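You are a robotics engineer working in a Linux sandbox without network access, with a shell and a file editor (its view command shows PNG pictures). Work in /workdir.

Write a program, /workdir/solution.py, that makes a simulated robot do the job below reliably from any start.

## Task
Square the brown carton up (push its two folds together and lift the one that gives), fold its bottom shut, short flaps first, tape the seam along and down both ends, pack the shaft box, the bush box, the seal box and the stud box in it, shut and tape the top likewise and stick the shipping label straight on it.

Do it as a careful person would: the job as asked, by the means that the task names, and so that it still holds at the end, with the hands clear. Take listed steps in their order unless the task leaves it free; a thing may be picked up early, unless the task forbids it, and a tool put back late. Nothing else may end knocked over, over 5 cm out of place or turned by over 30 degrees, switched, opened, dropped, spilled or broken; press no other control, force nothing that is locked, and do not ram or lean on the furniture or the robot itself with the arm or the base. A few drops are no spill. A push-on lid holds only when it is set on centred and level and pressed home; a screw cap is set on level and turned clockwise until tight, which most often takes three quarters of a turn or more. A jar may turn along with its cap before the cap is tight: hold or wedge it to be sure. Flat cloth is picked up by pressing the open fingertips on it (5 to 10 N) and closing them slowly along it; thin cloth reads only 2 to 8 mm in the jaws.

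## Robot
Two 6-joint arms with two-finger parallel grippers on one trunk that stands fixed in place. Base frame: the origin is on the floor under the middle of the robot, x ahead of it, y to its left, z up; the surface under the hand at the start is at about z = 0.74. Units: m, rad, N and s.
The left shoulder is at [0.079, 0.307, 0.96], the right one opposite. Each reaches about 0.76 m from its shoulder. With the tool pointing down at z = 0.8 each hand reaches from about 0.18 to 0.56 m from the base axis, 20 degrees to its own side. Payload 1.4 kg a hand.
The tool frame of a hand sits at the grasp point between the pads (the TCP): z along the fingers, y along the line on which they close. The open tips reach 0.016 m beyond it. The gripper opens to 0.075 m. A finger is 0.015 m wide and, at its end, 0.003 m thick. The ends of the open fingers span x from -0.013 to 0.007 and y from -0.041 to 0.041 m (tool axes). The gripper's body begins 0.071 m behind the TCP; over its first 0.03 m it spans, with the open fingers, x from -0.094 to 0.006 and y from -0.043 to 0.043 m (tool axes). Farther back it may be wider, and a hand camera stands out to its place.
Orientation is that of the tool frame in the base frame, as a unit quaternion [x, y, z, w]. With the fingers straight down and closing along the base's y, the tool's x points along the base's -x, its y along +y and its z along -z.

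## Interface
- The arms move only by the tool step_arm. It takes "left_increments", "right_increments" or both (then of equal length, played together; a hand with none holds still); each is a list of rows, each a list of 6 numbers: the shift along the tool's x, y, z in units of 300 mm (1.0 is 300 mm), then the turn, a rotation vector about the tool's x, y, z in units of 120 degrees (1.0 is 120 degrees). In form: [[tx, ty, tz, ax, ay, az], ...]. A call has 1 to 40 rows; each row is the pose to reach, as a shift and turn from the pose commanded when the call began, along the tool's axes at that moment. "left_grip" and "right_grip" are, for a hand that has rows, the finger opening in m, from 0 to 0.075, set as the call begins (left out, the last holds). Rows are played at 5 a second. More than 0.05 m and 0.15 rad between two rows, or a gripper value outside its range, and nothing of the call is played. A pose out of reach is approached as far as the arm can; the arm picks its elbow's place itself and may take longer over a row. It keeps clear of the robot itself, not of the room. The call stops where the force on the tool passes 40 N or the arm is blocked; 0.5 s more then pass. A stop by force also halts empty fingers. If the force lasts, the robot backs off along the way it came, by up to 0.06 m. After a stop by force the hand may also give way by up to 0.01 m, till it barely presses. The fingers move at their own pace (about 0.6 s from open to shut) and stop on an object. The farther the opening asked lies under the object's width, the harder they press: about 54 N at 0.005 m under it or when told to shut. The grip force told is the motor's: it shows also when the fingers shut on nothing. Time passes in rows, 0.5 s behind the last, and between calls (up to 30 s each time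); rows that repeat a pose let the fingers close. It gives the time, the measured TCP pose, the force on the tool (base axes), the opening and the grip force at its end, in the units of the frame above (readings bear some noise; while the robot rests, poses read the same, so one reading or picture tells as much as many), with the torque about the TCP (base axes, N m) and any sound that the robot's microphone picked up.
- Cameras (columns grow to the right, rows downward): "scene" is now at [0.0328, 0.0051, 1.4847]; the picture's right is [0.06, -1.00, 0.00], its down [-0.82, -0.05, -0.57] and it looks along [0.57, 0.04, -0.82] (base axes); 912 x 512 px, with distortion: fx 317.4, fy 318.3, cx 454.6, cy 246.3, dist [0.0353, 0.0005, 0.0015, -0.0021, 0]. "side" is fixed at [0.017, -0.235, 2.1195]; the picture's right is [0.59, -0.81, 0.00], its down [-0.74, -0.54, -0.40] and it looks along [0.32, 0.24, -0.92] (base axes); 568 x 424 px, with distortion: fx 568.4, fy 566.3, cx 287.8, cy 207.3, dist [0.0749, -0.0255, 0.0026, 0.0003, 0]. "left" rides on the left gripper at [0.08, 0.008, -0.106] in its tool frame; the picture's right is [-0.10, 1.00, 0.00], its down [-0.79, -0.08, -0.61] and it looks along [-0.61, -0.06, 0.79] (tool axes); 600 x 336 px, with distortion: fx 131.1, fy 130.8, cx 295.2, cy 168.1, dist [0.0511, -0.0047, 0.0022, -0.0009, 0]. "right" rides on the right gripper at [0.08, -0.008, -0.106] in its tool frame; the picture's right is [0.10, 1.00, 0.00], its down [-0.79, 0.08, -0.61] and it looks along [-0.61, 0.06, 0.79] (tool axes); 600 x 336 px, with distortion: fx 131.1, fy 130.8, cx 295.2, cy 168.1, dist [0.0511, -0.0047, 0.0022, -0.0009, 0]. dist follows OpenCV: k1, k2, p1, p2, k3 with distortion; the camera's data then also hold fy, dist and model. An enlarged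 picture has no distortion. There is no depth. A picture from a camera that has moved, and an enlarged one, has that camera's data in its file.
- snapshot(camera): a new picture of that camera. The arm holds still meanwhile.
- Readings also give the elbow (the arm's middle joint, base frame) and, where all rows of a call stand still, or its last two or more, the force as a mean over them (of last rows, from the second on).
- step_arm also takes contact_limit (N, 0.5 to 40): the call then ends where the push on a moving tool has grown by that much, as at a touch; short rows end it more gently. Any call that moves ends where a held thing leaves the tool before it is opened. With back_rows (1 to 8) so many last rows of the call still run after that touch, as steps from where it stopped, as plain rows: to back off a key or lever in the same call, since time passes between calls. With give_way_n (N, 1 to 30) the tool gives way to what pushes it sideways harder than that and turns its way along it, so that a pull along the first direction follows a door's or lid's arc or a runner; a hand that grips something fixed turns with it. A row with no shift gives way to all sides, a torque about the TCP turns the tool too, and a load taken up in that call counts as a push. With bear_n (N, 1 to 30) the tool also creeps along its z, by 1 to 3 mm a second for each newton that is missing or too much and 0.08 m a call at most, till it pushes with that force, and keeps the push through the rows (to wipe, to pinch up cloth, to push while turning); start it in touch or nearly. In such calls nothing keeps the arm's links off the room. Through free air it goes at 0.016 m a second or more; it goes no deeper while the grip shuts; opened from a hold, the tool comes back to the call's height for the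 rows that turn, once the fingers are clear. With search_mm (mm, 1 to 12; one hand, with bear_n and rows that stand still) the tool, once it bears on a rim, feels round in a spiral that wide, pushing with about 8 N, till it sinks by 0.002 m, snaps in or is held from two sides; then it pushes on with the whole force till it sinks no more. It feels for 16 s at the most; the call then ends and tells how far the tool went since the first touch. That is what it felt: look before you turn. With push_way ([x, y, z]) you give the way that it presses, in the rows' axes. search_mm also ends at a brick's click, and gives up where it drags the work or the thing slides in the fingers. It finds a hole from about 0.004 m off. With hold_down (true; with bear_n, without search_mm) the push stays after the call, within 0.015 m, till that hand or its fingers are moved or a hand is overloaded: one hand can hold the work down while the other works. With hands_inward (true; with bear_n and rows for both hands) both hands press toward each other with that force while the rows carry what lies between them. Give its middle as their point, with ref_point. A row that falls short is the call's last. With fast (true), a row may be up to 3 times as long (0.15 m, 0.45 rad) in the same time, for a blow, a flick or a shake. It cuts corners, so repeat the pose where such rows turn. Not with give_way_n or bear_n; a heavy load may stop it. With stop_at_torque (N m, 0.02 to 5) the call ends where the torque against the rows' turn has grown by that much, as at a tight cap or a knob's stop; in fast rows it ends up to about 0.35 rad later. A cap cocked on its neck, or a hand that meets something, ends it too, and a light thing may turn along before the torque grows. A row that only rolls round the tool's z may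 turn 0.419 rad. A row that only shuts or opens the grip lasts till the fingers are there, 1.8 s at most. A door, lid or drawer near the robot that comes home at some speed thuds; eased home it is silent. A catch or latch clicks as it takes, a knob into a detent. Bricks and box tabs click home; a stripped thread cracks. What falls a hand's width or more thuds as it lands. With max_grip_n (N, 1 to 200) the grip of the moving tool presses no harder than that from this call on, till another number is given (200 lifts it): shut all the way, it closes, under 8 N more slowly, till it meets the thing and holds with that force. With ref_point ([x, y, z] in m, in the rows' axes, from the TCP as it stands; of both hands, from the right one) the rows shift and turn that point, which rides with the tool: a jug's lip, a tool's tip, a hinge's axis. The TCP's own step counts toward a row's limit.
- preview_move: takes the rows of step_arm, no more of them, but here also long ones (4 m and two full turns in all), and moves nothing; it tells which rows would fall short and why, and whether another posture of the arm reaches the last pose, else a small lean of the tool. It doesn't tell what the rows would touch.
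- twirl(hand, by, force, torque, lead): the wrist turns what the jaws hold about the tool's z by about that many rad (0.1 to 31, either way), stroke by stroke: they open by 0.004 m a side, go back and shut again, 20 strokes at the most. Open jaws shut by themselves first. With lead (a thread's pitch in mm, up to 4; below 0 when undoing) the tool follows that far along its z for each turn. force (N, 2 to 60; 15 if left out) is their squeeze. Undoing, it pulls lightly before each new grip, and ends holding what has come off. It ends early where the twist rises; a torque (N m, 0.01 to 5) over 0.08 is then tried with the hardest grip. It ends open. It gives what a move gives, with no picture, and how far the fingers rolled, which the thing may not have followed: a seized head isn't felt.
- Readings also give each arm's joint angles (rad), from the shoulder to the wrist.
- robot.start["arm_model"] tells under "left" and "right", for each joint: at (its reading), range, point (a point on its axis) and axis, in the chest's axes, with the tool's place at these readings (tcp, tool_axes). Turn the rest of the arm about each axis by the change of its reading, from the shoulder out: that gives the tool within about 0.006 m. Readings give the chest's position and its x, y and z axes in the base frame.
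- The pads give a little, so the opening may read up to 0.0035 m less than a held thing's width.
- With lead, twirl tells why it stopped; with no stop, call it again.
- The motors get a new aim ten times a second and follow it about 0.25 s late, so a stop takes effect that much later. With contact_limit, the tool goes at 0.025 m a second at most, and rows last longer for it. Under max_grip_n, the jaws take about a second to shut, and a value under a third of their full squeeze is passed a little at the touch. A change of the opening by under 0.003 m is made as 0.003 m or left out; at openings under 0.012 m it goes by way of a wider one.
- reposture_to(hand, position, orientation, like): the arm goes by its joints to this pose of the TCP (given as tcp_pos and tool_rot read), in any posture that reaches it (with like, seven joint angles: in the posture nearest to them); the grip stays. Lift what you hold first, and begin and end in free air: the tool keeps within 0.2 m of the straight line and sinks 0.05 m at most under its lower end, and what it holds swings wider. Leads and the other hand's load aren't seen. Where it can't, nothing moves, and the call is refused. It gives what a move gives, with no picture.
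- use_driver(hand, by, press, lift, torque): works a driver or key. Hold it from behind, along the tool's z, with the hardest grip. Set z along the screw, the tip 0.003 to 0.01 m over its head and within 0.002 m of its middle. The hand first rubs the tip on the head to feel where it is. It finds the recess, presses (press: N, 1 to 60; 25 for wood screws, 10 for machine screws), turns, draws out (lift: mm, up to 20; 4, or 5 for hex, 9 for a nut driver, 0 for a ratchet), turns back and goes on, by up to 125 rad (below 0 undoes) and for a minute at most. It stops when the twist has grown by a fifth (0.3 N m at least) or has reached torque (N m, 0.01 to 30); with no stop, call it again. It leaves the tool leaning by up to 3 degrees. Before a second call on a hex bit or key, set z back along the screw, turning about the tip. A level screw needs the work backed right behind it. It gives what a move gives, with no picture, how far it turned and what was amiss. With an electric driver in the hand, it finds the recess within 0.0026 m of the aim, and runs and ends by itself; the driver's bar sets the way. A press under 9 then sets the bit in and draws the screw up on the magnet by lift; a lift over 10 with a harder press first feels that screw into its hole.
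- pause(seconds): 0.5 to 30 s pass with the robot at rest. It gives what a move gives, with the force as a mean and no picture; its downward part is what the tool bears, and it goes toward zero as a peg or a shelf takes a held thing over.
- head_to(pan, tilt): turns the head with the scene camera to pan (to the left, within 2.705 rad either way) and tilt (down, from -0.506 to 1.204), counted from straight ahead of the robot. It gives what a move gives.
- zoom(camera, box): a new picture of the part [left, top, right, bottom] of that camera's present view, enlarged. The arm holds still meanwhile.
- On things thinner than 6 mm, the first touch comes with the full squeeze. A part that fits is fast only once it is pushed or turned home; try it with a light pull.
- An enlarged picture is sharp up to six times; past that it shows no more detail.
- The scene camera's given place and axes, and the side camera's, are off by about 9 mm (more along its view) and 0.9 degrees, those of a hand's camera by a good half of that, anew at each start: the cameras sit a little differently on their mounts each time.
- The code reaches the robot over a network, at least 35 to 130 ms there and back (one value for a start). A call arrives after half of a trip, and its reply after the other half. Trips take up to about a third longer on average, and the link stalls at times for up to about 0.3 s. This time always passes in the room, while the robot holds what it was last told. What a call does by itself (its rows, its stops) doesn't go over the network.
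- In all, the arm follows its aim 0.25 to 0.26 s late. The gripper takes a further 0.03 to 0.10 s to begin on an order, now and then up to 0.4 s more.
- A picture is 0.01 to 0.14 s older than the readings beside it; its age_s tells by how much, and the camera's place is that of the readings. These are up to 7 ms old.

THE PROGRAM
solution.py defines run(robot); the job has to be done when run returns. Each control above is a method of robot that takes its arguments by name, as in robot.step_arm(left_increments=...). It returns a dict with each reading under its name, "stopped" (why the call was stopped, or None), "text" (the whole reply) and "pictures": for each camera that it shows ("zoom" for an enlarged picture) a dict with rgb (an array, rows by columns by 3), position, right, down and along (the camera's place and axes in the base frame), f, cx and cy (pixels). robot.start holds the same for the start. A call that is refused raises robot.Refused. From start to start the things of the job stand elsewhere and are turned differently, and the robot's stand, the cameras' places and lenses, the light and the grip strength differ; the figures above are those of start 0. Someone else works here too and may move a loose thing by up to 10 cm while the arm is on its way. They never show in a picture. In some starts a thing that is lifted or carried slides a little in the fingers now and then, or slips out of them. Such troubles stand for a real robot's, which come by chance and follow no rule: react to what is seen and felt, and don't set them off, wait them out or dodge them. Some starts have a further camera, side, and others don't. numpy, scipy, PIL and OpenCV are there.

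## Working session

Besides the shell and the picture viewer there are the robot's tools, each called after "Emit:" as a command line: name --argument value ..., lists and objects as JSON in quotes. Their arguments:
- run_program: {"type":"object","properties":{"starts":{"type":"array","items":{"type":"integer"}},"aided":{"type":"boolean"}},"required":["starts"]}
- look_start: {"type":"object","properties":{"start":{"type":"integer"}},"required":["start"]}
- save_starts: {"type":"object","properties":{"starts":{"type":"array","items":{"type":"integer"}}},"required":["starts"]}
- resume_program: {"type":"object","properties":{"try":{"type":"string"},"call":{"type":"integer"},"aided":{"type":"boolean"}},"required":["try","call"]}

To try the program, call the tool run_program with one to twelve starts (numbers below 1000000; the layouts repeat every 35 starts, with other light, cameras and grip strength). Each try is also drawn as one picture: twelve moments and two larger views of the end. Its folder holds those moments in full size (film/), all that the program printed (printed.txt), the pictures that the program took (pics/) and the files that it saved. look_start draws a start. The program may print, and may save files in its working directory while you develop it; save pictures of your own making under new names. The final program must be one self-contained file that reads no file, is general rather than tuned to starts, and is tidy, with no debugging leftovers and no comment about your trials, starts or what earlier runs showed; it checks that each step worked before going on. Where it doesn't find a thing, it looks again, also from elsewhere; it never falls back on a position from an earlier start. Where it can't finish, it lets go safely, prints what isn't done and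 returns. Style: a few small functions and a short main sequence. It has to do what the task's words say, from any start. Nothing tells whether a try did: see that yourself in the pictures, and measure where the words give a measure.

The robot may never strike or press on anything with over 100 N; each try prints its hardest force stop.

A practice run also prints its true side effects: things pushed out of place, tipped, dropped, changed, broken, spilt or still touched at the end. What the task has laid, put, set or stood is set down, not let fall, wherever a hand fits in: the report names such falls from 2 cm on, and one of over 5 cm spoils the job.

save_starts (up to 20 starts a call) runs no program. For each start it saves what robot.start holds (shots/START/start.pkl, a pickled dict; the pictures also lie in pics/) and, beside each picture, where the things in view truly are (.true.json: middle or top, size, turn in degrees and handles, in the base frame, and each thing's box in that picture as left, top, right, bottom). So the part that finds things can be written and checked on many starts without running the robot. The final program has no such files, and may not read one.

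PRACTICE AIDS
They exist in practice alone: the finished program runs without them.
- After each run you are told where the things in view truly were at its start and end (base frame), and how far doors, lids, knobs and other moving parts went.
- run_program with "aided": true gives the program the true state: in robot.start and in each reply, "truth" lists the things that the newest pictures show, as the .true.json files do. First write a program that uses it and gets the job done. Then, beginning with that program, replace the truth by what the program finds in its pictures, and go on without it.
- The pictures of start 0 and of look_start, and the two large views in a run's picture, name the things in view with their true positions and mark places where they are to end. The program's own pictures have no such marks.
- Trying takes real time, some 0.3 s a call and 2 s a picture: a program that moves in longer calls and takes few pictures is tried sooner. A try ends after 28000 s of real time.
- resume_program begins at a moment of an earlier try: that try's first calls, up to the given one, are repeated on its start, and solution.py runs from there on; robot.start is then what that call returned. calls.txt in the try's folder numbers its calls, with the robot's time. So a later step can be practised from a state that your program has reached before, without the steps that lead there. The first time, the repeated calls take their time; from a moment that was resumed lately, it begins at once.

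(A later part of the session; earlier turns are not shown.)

```bash
cd /workdir && cat src/e_job.py | head -c 29000
```

```text
# ---------------------------------------------------------------- picking and placing

def pick(rig, hand, name, grasp, width, force):
    """Takes a thing by this grasp (a pose in its frame) and lifts it a little; False if the jaws missed it."""
    place, gun = rig.places[name], name == 'gun'
    T, above = place @ grasp, (0.07 if gun else 0.055) * Z
    behind = moved(T, -0.022 * gun * place[:3, 0])
    rig.travel(hand, moved(behind, above), min(0.075, width + 0.03))
    if has_moved(rig, hand, name):
        return False
    rig.track({hand: [moved(behind, above - 0.015 * Z), behind] + [T] * gun}, cap=3)
    rig.grip(hand, 0, force)
    rig.shift(**{hand: above - 0.017 * Z})
    if abs(rig.opening(hand) - width) > 0.007:
        rig.move({hand: T})
        rig.grip(hand, 0.075)
        rig.shift(**{hand: above})
        return False
    rig.holds[hand], rig.grasps[hand], rig.load[hand] = name, grasp, balls_of(name, np.linalg.inv(grasp))
    del rig.blocks[name]
    return True


def persist(rig, action):
    """Does something with a thing in the hand, and begins anew if the thing slips out."""
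    for _ in range(4):
        try:
            return action()
        except Slipped as slip:
            print(slip)
            rig.withdraw()
            find(rig, slip.name)
    raise Trouble('a thing kept slipping from the fingers')


def release(rig, hand, place, spread=0.03):
    name = rig.holds.pop(hand)
    rig.grip(hand, min(0.075, rig.opening(hand) + spread))
    rig.load[hand] = NOTHING
    note(rig, name, place)


def set_down(rig, hand, place):
    T, up = place @ rig.grasps[hand], 0.075 if rig.holds[hand] == 'gun' else 0.065
    rig.travel(hand, moved(T, 0.04 * Z), step=0.03)
    rig.track({hand: moved(T, 0.015 * Z)}, tries=2)
    rig.move({hand: [moved(rig.told[hand], -0.015 * Z), moved(T, -0.002 * Z)]}, 0.008)
    release(rig, hand, place)
    rig.shift(**{hand: up * Z})


def on_table(rig, points):
    """How far the outermost of these points lies inside the table's edges."""
    return -clearance(np.c_[points[:, :2], np.full((len(points), 2), [-1, 0])][:, None], [rig.table]).max()


def spots(xs, ys, yaws, z=TABLE):
    return [flat(x, y, yaw, z) for x in xs for y in ys for yaw in yaws]


def slide(rig, paths, down, cap):
    """Sets the fingertips down on a thing, and takes it along their paths from where they come to stand."""
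    for hand, path in paths.items():
        rig.travel(hand, moved(path[0], 0.03 * Z), 0)
    rig.track({hand: moved(path[0], 0.012 * Z) for hand, path in paths.items()}, cap=3, tries=2)
    rig.slacken(*paths)
    rig.move({hand: [path[0], pushing(hand, path[0], -down * Z)] for hand, path in paths.items()}, 0.01)
    offsets = {hand: (tip_of(rig.at(hand)) - tip_of(path[0])) * [1, 1, 0] for hand, path in paths.items()}
    count = min(map(len, paths.values()))
    for k in (*range(1, count), count - 1):
        ways = {hand: unit_rows(tip_of(path[k]) - tip_of(path[k - 1])) for hand, path in paths.items()}
        rig.track({hand: rig.level(hand, moved(path[k], offsets[hand] + 0.005 * ways[hand])) for hand, path in paths.items()},
                  cap, step=0.012, push={hand: 2 * way - down * Z for hand, way in ways.items()})
    rig.shift(**dict.fromkeys(paths, 0.05 * Z))


def drag(rig, start, goal, points, down):
    """Slides the carton with a fingertip of each hand on its top, at the first of that hand's points that serves."""
    longest = max(np.linalg.norm(put(goal, point) - put(start, point)) for hand in HANDS for point in points[hand])
    places = [between(start, goal, s) for s in np.linspace(0, 1, 2 * int(longest / 0.05) + 3)]
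    paths, some = {}, slice(None, None, len(places) // 2)
    for hand in HANDS:
        def room(path):
            between_arms = min((apart([left], [right]) for left, right in zip(paths.get('left', [])[some], path[some])), default=1)
            return min(0.012, between_arms - 0.005, rig.rate(hand, [moved(T, up * Z) for T in path[some] for up in (0.01, 0.035)], ('carton',)))

        paths[hand] = best([[tip(put(C, point), aim(-azimuth * SIGN[hand], lean)) for C in places]
                            for point in points[hand] for lean in (20, 10, 30) for azimuth in (45, 20, 70, 0)], room, -0.007)
    slide(rig, paths, down, 4.5)


# ---------------------------------------------------------------- the gun

TAPING_GRASP = pose(HANDLE, aim(180))


def plain_grasp(lean):
    return pose(HANDLE, aim(0, lean))


def gun_room(rig, place, grasps):
    """Room to spare for the gun at this place, and for the hand at these grasps."""
    balls = balls_of('gun', moved(place, 0.012 * Z))
    room = clearance(balls[None], rig.obstacles(('gun', 'table')))[0]
    return min(room, on_table(rig, balls[6:]), *(rig.rate('right', moved(place @ G, up * Z), ('gun',), 0.05) + 0.3 * (up - 0.01) for G in grasps for up in (0.01, 0.05)))


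def take_gun(rig, grasp):
    for _ in range(4):
        if 'right' in rig.holds:
            return
        find(rig, 'gun')
        if not pick(rig, 'right', 'gun', grasp, 0.022, 200):
            rig.retire('right')
    if 'right' not in rig.holds:
        raise Trouble('the tape gun could not be taken')


def move_gun(rig, grasp, place):
    def carry():
        take_gun(rig, grasp)
        set_down(rig, 'right', place)

    persist(rig, carry)


def turning_place(rig, C, height, lean):
    """The room at the place on the carton where the gun can lie so that the hand can take it either way round, and that place."""
    def room(T):
        poses = [moved(T @ G, up * Z) for G in (plain_grasp(lean), TAPING_GRASP) for up in (0.02, 0.055)]
        spare = 0.1 * margin('right', poses)
        return spare - 0.05 if spare < 0 else min(clearance(balls_of('gun', T)[None], rig.obstacles(('gun', 'carton', 'table')))[0], rig.rate('right', poses, ('gun', 'carton'), 0.05))

    xs, ys = (np.arange(-0.06, 0.07, 0.03), np.arange(-0.24, 0.04, 0.03)) if height < 0.05 else ((-0.03, 0), (-0.06, -0.03, 0, 0.03))
    places = [pose(put(C, [x, y, height]), turn(Z, yaw)) @ pose([-0.03, 0, 0]) for x in xs for y in ys for yaw in range(-100, -20, 10)]
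    return highest(places, room)


def park_gun(rig):
    """Lays the gun, held for taping, as far to the right as there is room."""
    places = spots(np.arange(0.25, 0.6, 0.03), np.arange(-0.63, -0.1, 0.03), range(75, 300, 15))
    places = sorted((T for T in places if margin('right', T @ TAPING_GRASP) > 0.12), key=lambda T: balls_of('gun', T)[:, 1].max())
    place = next((T for T in places if gun_room(rig, T, [TAPING_GRASP]) > 0.012), None)
    if place is None:
        raise Trouble('there is no room for the tape gun')
    move_gun(rig, TAPING_GRASP, place)


def home_lean(rig, ignore=()):
    return best((15, 25, 8, 0), lambda lean: min(0.015, rig.rate('right', [moved(rig.places['gun home'] @ plain_grasp(lean), up * Z) for up in (0, 0.065)], ('gun', 'table') + ignore)))


def ready_gun(rig):
    """Turns the gun round, since the wrist can tape with it only when it holds it back to front."""
    lean = home_lean(rig)
    move_gun(rig, plain_grasp(lean), turning_place(rig, rig.places['carton'], 0.012, lean)[1])
    park_gun(rig)


FINISHING = [C for yaw in (25, 0, 90) for C in spots((0.44, 0.48, 0.41), (0.05, 0.09, 0.13), [yaw])]


def return_gun(rig):
    """Lays the gun where it was found; if need be, it is first turned round again on the finished carton."""
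    def room(C):
        beside = clearance(balls_of('gun', home)[None], [block(C, *SHAPES['top shut'][0])])[0]
        return min(0.018, standing_room(rig, C, 0.1), beside - 0.025, turning_place(rig, C, top, lean)[0])

    home, top, lean = rig.places['gun home'], CREASE['top'] + 0.003, home_lean(rig, ('carton',))
    if rig.places['gun'][2, 3] < TABLE + 0.05 and not near(rig.places['gun'], home, 0.1, 45):
        C = slide_shut(rig, 'top shut', best(FINISHING, room), lambda C, tries: room(C) > 0.01 - 0.003 * tries)
        move_gun(rig, TAPING_GRASP, turning_place(rig, C, top, lean)[1])
    for _ in range(3):
        move_gun(rig, plain_grasp(lean), home)
        rig.retire()
        if near(find(rig, 'gun'), home, 0.03, 20):
            return
    raise Trouble('the tape gun does not lie where it was found')


# ---------------------------------------------------------------- squaring and turning

def at_fold(C, hand, point, lean=45):
    return C @ tip(point, turn(X, -lean * SIGN[hand]) @ aim(0))


def fold_at(angle):
    """The right fold of the carton as it is opened."""
    return np.array([0, -0.12, 0.004]) + 0.168 * turn(X, -angle) @ -Y


def clamp(C, hand, centre, pitch, out=0.0):
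    """Fingertips against an end wall."""
    R = turn(Y, pitch) @ axes(turn(X, -78 * SIGN[hand]) @ -Z, Z)
    return C @ tip(centre + (0.12 + out) * SIGN[hand] * Y - 0.005 * R[:, 0], R)


# For each quarter turn: the tilts (0 is bottom up), how far the bottom reaches, the grip point and the jaws' opening.
TURNS = {1: ((-90, 0), DEPTH + FLAP, np.array([0, 0, 0.02]), 0.05),
         2: ((0, -90), DEPTH + 0.004, np.array([0.02, 0, 0]), 0.05),
         3: ((-90, -180), DEPTH + 0.004, np.array([0.02, 0, 0.01]), 0.035)}


def quarter_turn(number, start, goal):
    """Frames, grip points and angles by which the carton is turned."""
    tilts, bottom, grip, _ = TURNS[number]

    def height(tilt):
        up = np.cos(np.radians(tilt))
        return max(-up * bottom, up * (DEPTH + FLAP)) + 0.089 * abs(np.sin(np.radians(tilt)))

    shares = np.r_[0, np.linspace(0, 1, 10), 1]
    lifts = np.r_[0, np.full(10, 0.03), 0]
    turned = shares * (tilts[1] - tilts[0])
    return [(between(start, goal, s), (height(tilts[0] + a) + lift) * Z + turn(Y, a) @ grip, a + 90 * (number > 1))
            for s, a, lift in zip(shares, turned, lifts)]


def turn_plan(rig, number, start, goal, ignore=()):
    """The room that a quarter turn leaves, and each hand's best roll for it."""
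    stages, rolls, spare = quarter_turn(number, start, goal), {}, 1

    def rate(hand, roll):
        poses = [clamp(C, hand, p, a + roll) for C, p, a in stages[4:9:2]]
        poses += [clamp(C, hand, p, a + roll, out) for C, p, a in (stages[0], stages[-1]) for out in (0, 0.02)]
        return rig.rate(hand, poses, ('carton',) + ignore, TURNS[number][3])

    for hand in HANDS[::-1]:
        room, rolls[hand] = max((rate(hand, roll), roll) for roll in (-90, -75, -60, -45))
        spare = min(spare, room)
        if ignore and spare < -0.01:
            break
    return spare, rolls


def stations():
    """Places where the carton faces the robot, so that both hands reach it alike."""
    return [flat(x, y, np.degrees(np.arctan2(y, x - 0.06)) + skew)
            for x in (0.39, 0.42, 0.45, 0.48) for y in np.arange(0, 0.21, 0.03) for skew in (-6, -3, 0, 3)]


def outline(C, low, high):
    return put(C, [[x, y, 0] for x in (low[0], high[0]) for y in (low[1], high[1])])


def standing_room(rig, C, half):
    """Room round the carton that reaches so far across, and how safely it stands on the table."""
    rim = np.vstack([rod([x, -0.125, 0.03], [x, 0.125, 0.03], 0, 4) for x in (-half, half)])
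    return min(clearance(np.c_[put(C, rim[:, :3]), rim[:, 3]][None], rig.obstacles(('carton', 'table', *BOXES)))[0],
               on_table(rig, outline(C, [-0.04, -0.12], [0.04, 0.12])) - 0.015)


def rate_station(rig, C):
    room = min(standing_room(rig, C, 0.137), 0.01 + 0.1 * pinch_hold('bottom', 1, [(C, 0)])[0])
    return room if room < 0 else min(room, *(turn_plan(rig, n, C, C, tuple(BOXES))[0] for n in TURNS))


def rate_bench(rig, C):
    """How well the open carton stands for folding its short flaps and for packing."""
    return min(standing_room(rig, C, 0.1), 0.1 * margin('left', inside(C, 'stud box', *PACKING['stud box'][:2], 0.02, 0)),
               0.1 * pinch_hold('bottom', 1, [(C, 0)])[0], 0.1 * pinch_hold('top', -1, [(C, 0), (C, TRAP)])[0],
               *(short_flap_skew(rig, C, end, hand)[0] for hand in HANDS for end in CREASE))


def rate_squaring(rig, C, station):
    boxes = tuple(BOXES)
    poses = {'left': [at_fold(C, 'left', [0, 0.14, 0.02]), at_fold(C, 'left', [0, 0.12, 0.03], 62)],
             'right': [nudge(C, 0.01, 0, 0.03), cradle(C, 10, 0.06), cradle(C, 90), cradle(C, 135)]}
    rim = np.vstack([rod([x, -0.29, 0.02], [x, 0.12, 0.02], 0, 9) for x in (-0.137, 0, 0.137)])
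    room = clearance(np.c_[put(C, rim[:, :3]), rim[:, 3]][None], rig.obstacles(boxes + ('carton', 'table')))[0]
    spare = min(room, on_table(rig, outline(C, [-0.05, -0.29], [0.05, 0.14])) - 0.01,
                *(rig.rate(hand, poses[hand], boxes + ('carton', 'table')) for hand in HANDS))
    return spare - 0.02 if spare < -0.02 else min(spare, turn_plan(rig, 1, C, station, boxes)[0])


def flat_room(C):
    return block(C, [-0.145, -0.3, 0], [0.145, 0.135, 0.2])


def choose_places(rig):
    """Where the carton is turned, where its flaps are folded, where it is taped and where it is squared."""
    now = rig.places['carton']
    station = best(stations(), lambda C: min(rate_station(rig, C), 0.01) - 0.02 * gap(C, flat(0.44, 0, 0))[0], -0.005)
    bench = best([station] + spots((0.39, 0.42, 0.45), (0, 0.04, 0.08), (0, 8)), lambda C: min(rate_bench(rig, C), 0.01) - 0.01 * gap(C, station)[0], 0)
    options = spots(np.arange(0.38, 0.49, 0.02), np.arange(0, 0.22, 0.03), range(-1, 24, 6))
    awkward = [name for name in BOXES if not box_grasps(rig, name, rig.places[name])]

    def score(C):
        return (min(rate_squaring(rig, C, station), 0.012) - 0.01 * gap(C, now)[0]
                - 0.002 * sum(stands_clear(name, rig.places[name], ([flat_room(C)], None)) < 0 for name in awkward))

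    rough = best(options, score, -0.02)
    squaring = flat(*climb(lambda values: score(flat(*values)), np.r_[rough[:2, 3], yaw_of(rough)], (0.01, 0.015, 3), 2)[1])
    rig.places.update(station=station, bench=bench, squaring=squaring, **{end + ' taping': taping_place(rig, end, bench) for end in CREASE})


LEFT_FOLD, RUN_UP, JAWS = 0.121 * Y, 0.016 * Y, 0.028


def squeeze(C, right, fold, force, left_lean=38, lift=1):
    """Commands under which the right hand, at this pose, pushes its fold toward the left fingertip."""
    way = C[:3, :3] @ unit(LEFT_FOLD - fold) * force
    return {'left': pushing('left', at_fold(C, 'left', LEFT_FOLD, left_lean), -way * [0.85, 0.85, 0] - (2 + 0.25 * force) * Z),
            'right': pushing('right', right, way + lift * Z)}


def span(rig):
    return np.linalg.norm(tip_of(rig.at('left')) - tip_of(rig.at('right')))


def nudge(C, jaws, angle, out=0.0):
    """The right hand with its upper fingertip in the middle of the fold; at angle 0 the lower one is on the table."""
    reach = (jaws / 2 + 0.003) * np.sqrt(0.5)
    return at_fold(C, 'right', fold_at(angle) + [0, -0.002 - reach - out, reach - 0.006])


def meet_folds(rig, C, jaws):
    """Stands the left fingertip on the table as a stop and pushes the carton up to it; C is where it then lies."""
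    poses = {'left': at_fold(C, 'left', LEFT_FOLD, 38), 'right': nudge(C, jaws, 0, 0.03)}
    for hand, T in poses.items():
        rig.travel(hand, moved(T, 0.035 * Z), jaws * (hand == 'right'))
    rig.track({hand: moved(T, 0.012 * Z) for hand, T in poses.items()}, cap=3)
    rig.move({hand: [T, pushing(hand, T, -(7 if hand == 'left' else 3) * Z)] for hand, T in poses.items()}, 0.008)
    hover = (rig.at('right')[2, 3] - poses['right'][2, 3] + 0.002) * Z
    rig.track({'right': [moved(nudge(C, jaws, 0, out), hover) for out in (0.03, 0.015)]}, cap=2, step=0.008)
    log('hover', hover[2], rig.at('right')[2, 3] - poses['right'][2, 3] - hover[2], tip_of(rig.at('left'))[2])
    return rig.move(squeeze(C, moved(nudge(C, jaws, 0), hover), fold_at(0), 10, lift=0), 0.006)


def press_folds(rig, C, jaws, stages):
    steps = [squeeze(C, nudge(C, jaws, angle), fold_at(angle), force) for angle, force in stages]
    rig.move({hand: [step[hand] for step in steps] for hand in HANDS}, 0.008)


def crack_open(rig, C, jaws):
    """Pushes the folds together and lifts the right one, which gives; False if the carton stayed flat."""
    if not meet_folds(rig, C, jaws):
        return False
    before = span(rig)
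    for stages in (((2, 24), (2, 24), (5, 24), (5, 24), (9, 22)), ((16, 16), (22, 12), (27, 10))):
        press_folds(rig, C, jaws, stages)
        log('crack', true_shear(rig), round(1000 * (span(rig) - before), 1))
        if span(rig) < before - 0.025:
            return False
    for stages in (((33, 8.5), (40, 7.5)), ((50, 7), (60, 6.5))):
        if span(rig) > before - 0.005:
            press_folds(rig, C, jaws, ((20, 4), (5, 2)))
            return False
        press_folds(rig, C, jaws, stages)
        log('crack', true_shear(rig), round(1000 * (span(rig) - before), 1))
    return True


def cradle(C, angle, out=0.0):
    """The right jaws, open by JAWS, astride the right fold."""
    below = max(angle, 45)
    lower = JAWS * np.sqrt(0.5) / np.sin(np.radians(below)) * turn(X, -below) @ Y
    return at_fold(C, 'right', fold_at(angle) + lower + JAWS / 2 * turn(X, -45) @ Z - out * Y)


def lift_fold(rig, C, angles):
    """Lifts the fold in the right jaws through these angles; False if the carton does not follow."""
    steps = [squeeze(C, cradle(C, a), fold_at(a), np.interp(a, [10, 22, 30, 45, 60, 90], [18, 14, 11.5, 8.5, 6.5, 4.5]),
                     np.interp(a, [10, 30, 75, 105], [38, 45, 45, 62])) for a in angles]
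    rig.insist({hand: [step[hand] for step in steps] for hand in HANDS}, 0.009, {'right': JAWS})
    log('lift', angles[-1], true_shear(rig), rig.at('right')[:3, 3] - cradle(C, angles[-1])[:3, 3], tip_of(rig.at('left')) - put(C, LEFT_FOLD), round(span(rig), 3))
    if span(rig) < np.linalg.norm(LEFT_FOLD - fold_at(angles[-1])) + 0.03:
        return True
    rig.insist({'right': [cradle(C, a) for a in np.linspace(angles[-1], 10, 6)]}, 0.012)
    rig.grip('right', 0.07)
    rig.insist({'right': cradle(C, 10, 0.07)}, 0.012)
    return False


def take_fold(rig, C, shear):
    """Stands the left fingertip down as a stop and lifts the fold of a carton that is ajar already."""
    stop, angle = at_fold(C, 'left', LEFT_FOLD, 38), max(13, shear)
    rig.travel('left', moved(stop, 0.035 * Z), 0)
    rig.move({'left': [stop, pushing('left', stop, -7 * Z)]}, 0.008)
    rig.travel('right', cradle(C, angle, 0.07), 0.07)
    rig.move({'right': [cradle(C, angle, 0.05), cradle(C, angle, RUN_UP[1])]}, 0.012)
    rig.grip('right', JAWS)
    return all(lift_fold(rig, C, (a,)) for a in (14, 22, 30, 45, 60) if a > shear)


def square_up(rig):
    """Opens the carton and bends it past square, so that it springs back to square."""
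    for jaws in (0.007, 0.01, 0.004, 0.007, 0.01, None):
        C, shear = find_tube(rig)
        if abs(shear - 90) < 12:
            return C @ pose(-WIDTH * np.cos(np.radians(shear)) * Y)
        if jaws is None or shear > 90:
            raise Trouble('the carton could not be squared')
        C = (place_flat(rig) if shear < 15 else C) @ pose(RUN_UP)
        opened = crack_open(rig, C, jaws) if shear < 5.5 else take_fold(rig, C, shear)
        if opened and all(lift_fold(rig, C, angles) for angles in ((75,), (90, 105), (120,), (130,))):
            rig.call('pause', seconds=30)
            rig.insist({'right': [cradle(C, a) for a in (120, 105, 90)] + [backed(cradle(C, 85), 0.04)]}, 0.012)
            rig.insist({'left': at_fold(C, 'left', LEFT_FOLD + [0, 0.03, 0.004], 62)}, 0.012)
            rig.shift(left=C[:3, :3] @ [0, 0.03, 0.06])
        else:
            rig.shift(left=C[:3, :3] @ [0, 0.02, 0.05], right=C[:3, :3] @ [0, -0.05, 0.03])


def turn_over(rig, number, start, before, after):
    """Turns the carton by a quarter between both hands and sets it down at the station."""
    spare, rolls = turn_plan(rig, number, start, rig.places['station'])
    log('turn', number, spare, rolls)
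    if spare < -0.035:
        raise Trouble('the carton stands where it cannot be turned')
    plan, gives = quarter_turn(number, start, rig.places['station']), dict.fromkeys(HANDS, 0.0)

    def poses(stages, out=0.0, force=0.0):
        return {hand: [pushing(hand, clamp(C, hand, p, a + rolls[hand], gives[hand] + out), -force * SIGN[hand] * C[:3, 1]) for C, p, a in stages]
                for hand in HANDS}

    for hand, (T,) in poses(plan[:1], 0.02).items():
        rig.travel(hand, T, TURNS[number][3])
    rig.move(poses(plan[:1]), 0.012)
    rig.move(poses(plan[:1], force=6), 0.011)
    gives = {hand: np.clip(SIGN[hand] * start[:3, 1] @ (tip_of(rig.at(hand)) - tip_of(T)), -0.025, 0.025) for hand, (T,) in poses(plan[:1]).items()}
    log(' gives', gives)
    for stages in (plan[:2], plan[2:7], plan[7:-1], plan[-1:]):
        rig.insist(poses(stages, force=6.3), 0.011)
        log(' turning', turn_report(rig, stages[-1]))
    rig.move(poses(plan[-1:], 0.008), 0.006)
    rig.move(poses(plan[-1:], 0.04))
    note(rig, 'carton', rig.places['station'], after)
    if not has_turned(rig, before, after):
        raise Trouble('the carton did not turn')


def turn_bottom_up(rig):
    turn_over(rig, 1, square_up(rig), 'tube', 'bottom open')


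# ---------------------------------------------------------------- the flaps

TRAP = 47   # bent so far, a long flap stays over the short ones


def on_flap(C, end, way, angle, R, out, aside, up=0.068):
    """The hand, turned by R, with its fingertip on the outside of the flap that folds this way."""
    crease = CREASE[end] * Z - way * [WIDTH, LENGTH, 0] - 0.0035 * abs(way[1]) * Z
    return C @ tip(crease + aside + turn(np.cross(Z, way), angle) @ (up * Z - out * way), R)


def short_flap(C, end, hand, skew, angle, out=0.002):
    R = aim(-90 * SIGN[hand] + skew, np.interp(angle, [0, 30, 70, 130], [60, 45, 45, 15]))
    return on_flap(C, end, -SIGN[hand] * Y, angle, R, out, 0.025 * (end == 'top' and hand == 'right') * X)


def short_flap_skew(rig, C, end, hand):
    """The room that a hand has at its short flap, and how far it is best turned for it."""
    return max((min(0.012, rig.rate(hand, [short_flap(C, end, hand, skew, *at) for at in ((0, 0.04), (30, 0.06), (70,), (97,), (125,), (155,))], ('carton', *BOXES)))
                - 1e-5 * abs(skew), skew) for skew in (0, -12, 12, -24, 24))


def long_flap(C, end, hand, angle, out=0.003, azimuth=-125, up=0.068):
    """The left fingertip on the outside of the far long flap, or the right one on that of the near one."""
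    aims = ((azimuth, 50, 0), (-90, 25, -22)) if hand == 'left' else ((0, 65, 0), (0, 35, 0))
    R = aim(*(np.interp(angle, [0, 90], pair) for pair in zip(*aims)))
    return on_flap(C, end, -SIGN[hand] * X, angle, R, out, 0, up)


def pinch(C, end, hold, angle, out=0.0):
    """The left jaws round a long flap's edge; the hold tells which flap (1 is the far one), where along it and the hand's lean."""
    side, along, lean = hold
    return C @ pose([side * WIDTH, along, CREASE[end]], turn(Y, -side * angle)) @ pose((0.072 + 0.004 * (lean > 70) + out) * Z, aim(-90, lean))


def pinch_hold(end, side, stages):
    """The margin that the joints keep through stages of the carton's place and the flap's angle, and the hold that is best for it."""
    return highest([(side, *way) for way in ((0.06, 50), (0.06, 62), (0.03, 62), (0.03, 68), (0.02, 75))],
                   lambda hold: min(0.15, margin('left', [pinch(C, end, hold, angle, out) for C, angle in stages for out in (0, 0.04)])))


def take_flap(rig, C, end, hold, angle):
    rig.travel('left', pinch(C, end, hold, angle, 0.04), 0.07)
    rig.track({'left': [pinch(C, end, hold, angle, out) for out in (0.025, 0)]}, cap=3)
    rig.grip('left', 0)


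def leave_flap(rig, C, end, hold, angle):
    rig.grip('left', 0.05)
    rig.shift(left=pinch(C, end, hold, angle, 0.02)[:3, 3] - pinch(C, end, hold, angle)[:3, 3])
    rig.track({'left': pinch(C, end, hold, angle, 0.052)}, cap=3, tries=2)


def bend(rig, on, spans, cap=12, force=0, brace=None):
    """Bends flaps through their spans of angles; the fingertips wait for the card, so as not to slide down it.

    brace gives the hand that keeps the carton in place meanwhile, its pose and how hard it bears down."""
    angle, last, stalls = min(a for a, _ in spans.values()), max(b for _, b in spans.values()), 0
    for _ in range(8 + int(last - angle) // 8):
        goals, ways, push = {}, {}, {}
        for hand, span in spans.items():
            a = np.clip(angle, *span)
            goals[hand], ways[hand] = on(hand, a), unit(tip_of(on(hand, a + 1)) - tip_of(on(hand, a - 1)))
            push[hand] = force * min(1, (a - span[0]) / 28) * ways[hand]
        if brace:
            hand, T, down = brace
            goals[hand], ways[hand] = rig.level(hand, T) if down else T, sum(ways.values()) * [-1, -1, 0]
            push[hand] = sum(push.values()) * [-1, -1, 0] - down * Z
        rig.track(goals, cap, push=push)
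        lag = sum((tip_of(T) - tip_of(rig.at(hand))) @ ways[hand] for hand, T in goals.items()) / len(spans) / 0.0012
        log(' bend', round(angle), round(lag))
        stalls = (stalls + 1) * (lag > 19)
        if angle == last and lag < 6 or stalls > 3:
            return
        angle = min(last, angle + np.clip(20 - lag, 0, 14))


def bend_short_flaps(rig, C, end, angles):
    """Bends both flaps far in and holds them, since card springs back; over the boxes the near long flap traps the right one."""
    deepest = {'left': 155, 'right': 155} if end == 'bottom' else {'left': 146, 'right': 97}
    skews = {hand: short_flap_skew(rig, C, end, hand)[1] for hand in HANDS}
    first = {hand: np.clip(angles[hand] - 10, -5, 70) for hand in HANDS}

    def on(hand, *at):
        return short_flap(C, end, hand, skews[hand], *at)

    def leave(*hands):
        rig.insist({hand: [on(hand, a) for a in np.linspace(deepest[hand], 45, 8)] + [on(hand, 30, 0.06)] for hand in hands}, 0.025)

    for hand in HANDS:
        rig.travel(hand, on(hand, first[hand], 0.04), 0)
    rig.track({hand: on(hand, first[hand], 0.015) for hand in HANDS}, cap=3)
    note(rig, 'carton', C, end + ' folded')
    ahead = max(HANDS, key=first.get)
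    if abs(first['left'] - first['right']) > 25:
        first[ahead] = 97
        bend(rig, on, {ahead: (angles[ahead], 97)})
    bend(rig, on, {hand: (first[hand], deepest[hand]) for hand in HANDS})
    rig.call('pause', seconds=30)
    if end == 'bottom':
        return leave(*HANDS)
    leave('left')
    C, upright = find_held_carton(rig, 'top folded'), max(0, angles['near'])
    hold = pinch_hold(end, -1, [(C, upright), (C, TRAP)])[1]
    take_flap(rig, C, end, hold, upright)
    rig.track({'left': [pinch(C, end, hold, a) for a in (*np.linspace(upright, TRAP, 5)[1:], TRAP)]}, cap=4, step=0.01)
    rig.call('pause', seconds=10)
    leave('right')
    rig.track({'left': [pinch(C, end, hold, a) for a in (38, 28)]}, cap=4, step=0.01)
    leave_flap(rig, C, end, hold, 28)


def fold_short_flaps(rig, end):
    for tries in range(4):
        find_carton(rig)
        if min(rig.flaps[hand] for hand in HANDS) > 76:
            return
        if tries == 3:
            raise Trouble('the short flaps would not stay in')
        bend_short_flaps(rig, on_bench(rig, end), end, rig.flaps)
        rig.retire()


def swing_to(rig, end, goal):
    """Slides and turns the open carton, which has just been seen, by one of its long flaps."""
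    C = rig.places['carton']
    for _ in range(3):
        if near(C, goal, 0.015, 4.5):
            break
        places, angles = [between(C, goal, s) for s in np.linspace(0, 1, 6)], {1: rig.flaps['far'], -1: rig.flaps['near']}
        holds = [pinch_hold(end, side, [(T, angle) for T in (*places[::2], goal)]) for side, angle in angles.items()]
        hold = max(holds, key=lambda pair: min(pair[0], 0.03) - 0.001 * angles[pair[1][0]] + 0.02 * pair[1][0])[1]
        rig.retire('right')
        take_flap(rig, C, end, hold, angles[hold[0]])
        rig.track({'left': [pinch(T, end, hold, angles[hold[0]]) for T in places[1:] + [goal]]}, cap=6, step=0.012)
        leave_flap(rig, goal, end, hold, angles[hold[0]])
        note(rig, 'carton', goal, rig.shape)
        C = find_carton(rig)
    return C


def on_bench(rig, end):
    """Where the carton, which has just been seen, stands after it has been moved to the bench if need be."""
    return rig.places['carton'] if rate_bench(rig, rig.places['carton']) > 0.003 else swing_to(rig, end, rig.places['bench'])


def long_flap_azimuth(rig, C, end, ignore=()):
    """The room that the hands have at the long flaps, and from where the left one best comes."""
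    right = [long_flap(C, end, 'right', *at) for at in ((0, 0.035), (35, 0.05), (60,), (88,))]
    brace = [long_flap(C, end, 'right', a, 0, up=0.04) for a in (0, 28)]

    def room(azimuth):
        left = [long_flap(C, end, 'left', *at, azimuth=azimuth) for at in ((0, 0.035), (35, 0.05), (45,), (88,))]
        return min(0.012, rig.rate('left', left, ('carton', *ignore)), apart(left, brace) - 0.005, apart(left[-1:], right)) - 1e-5 * azimuth
```

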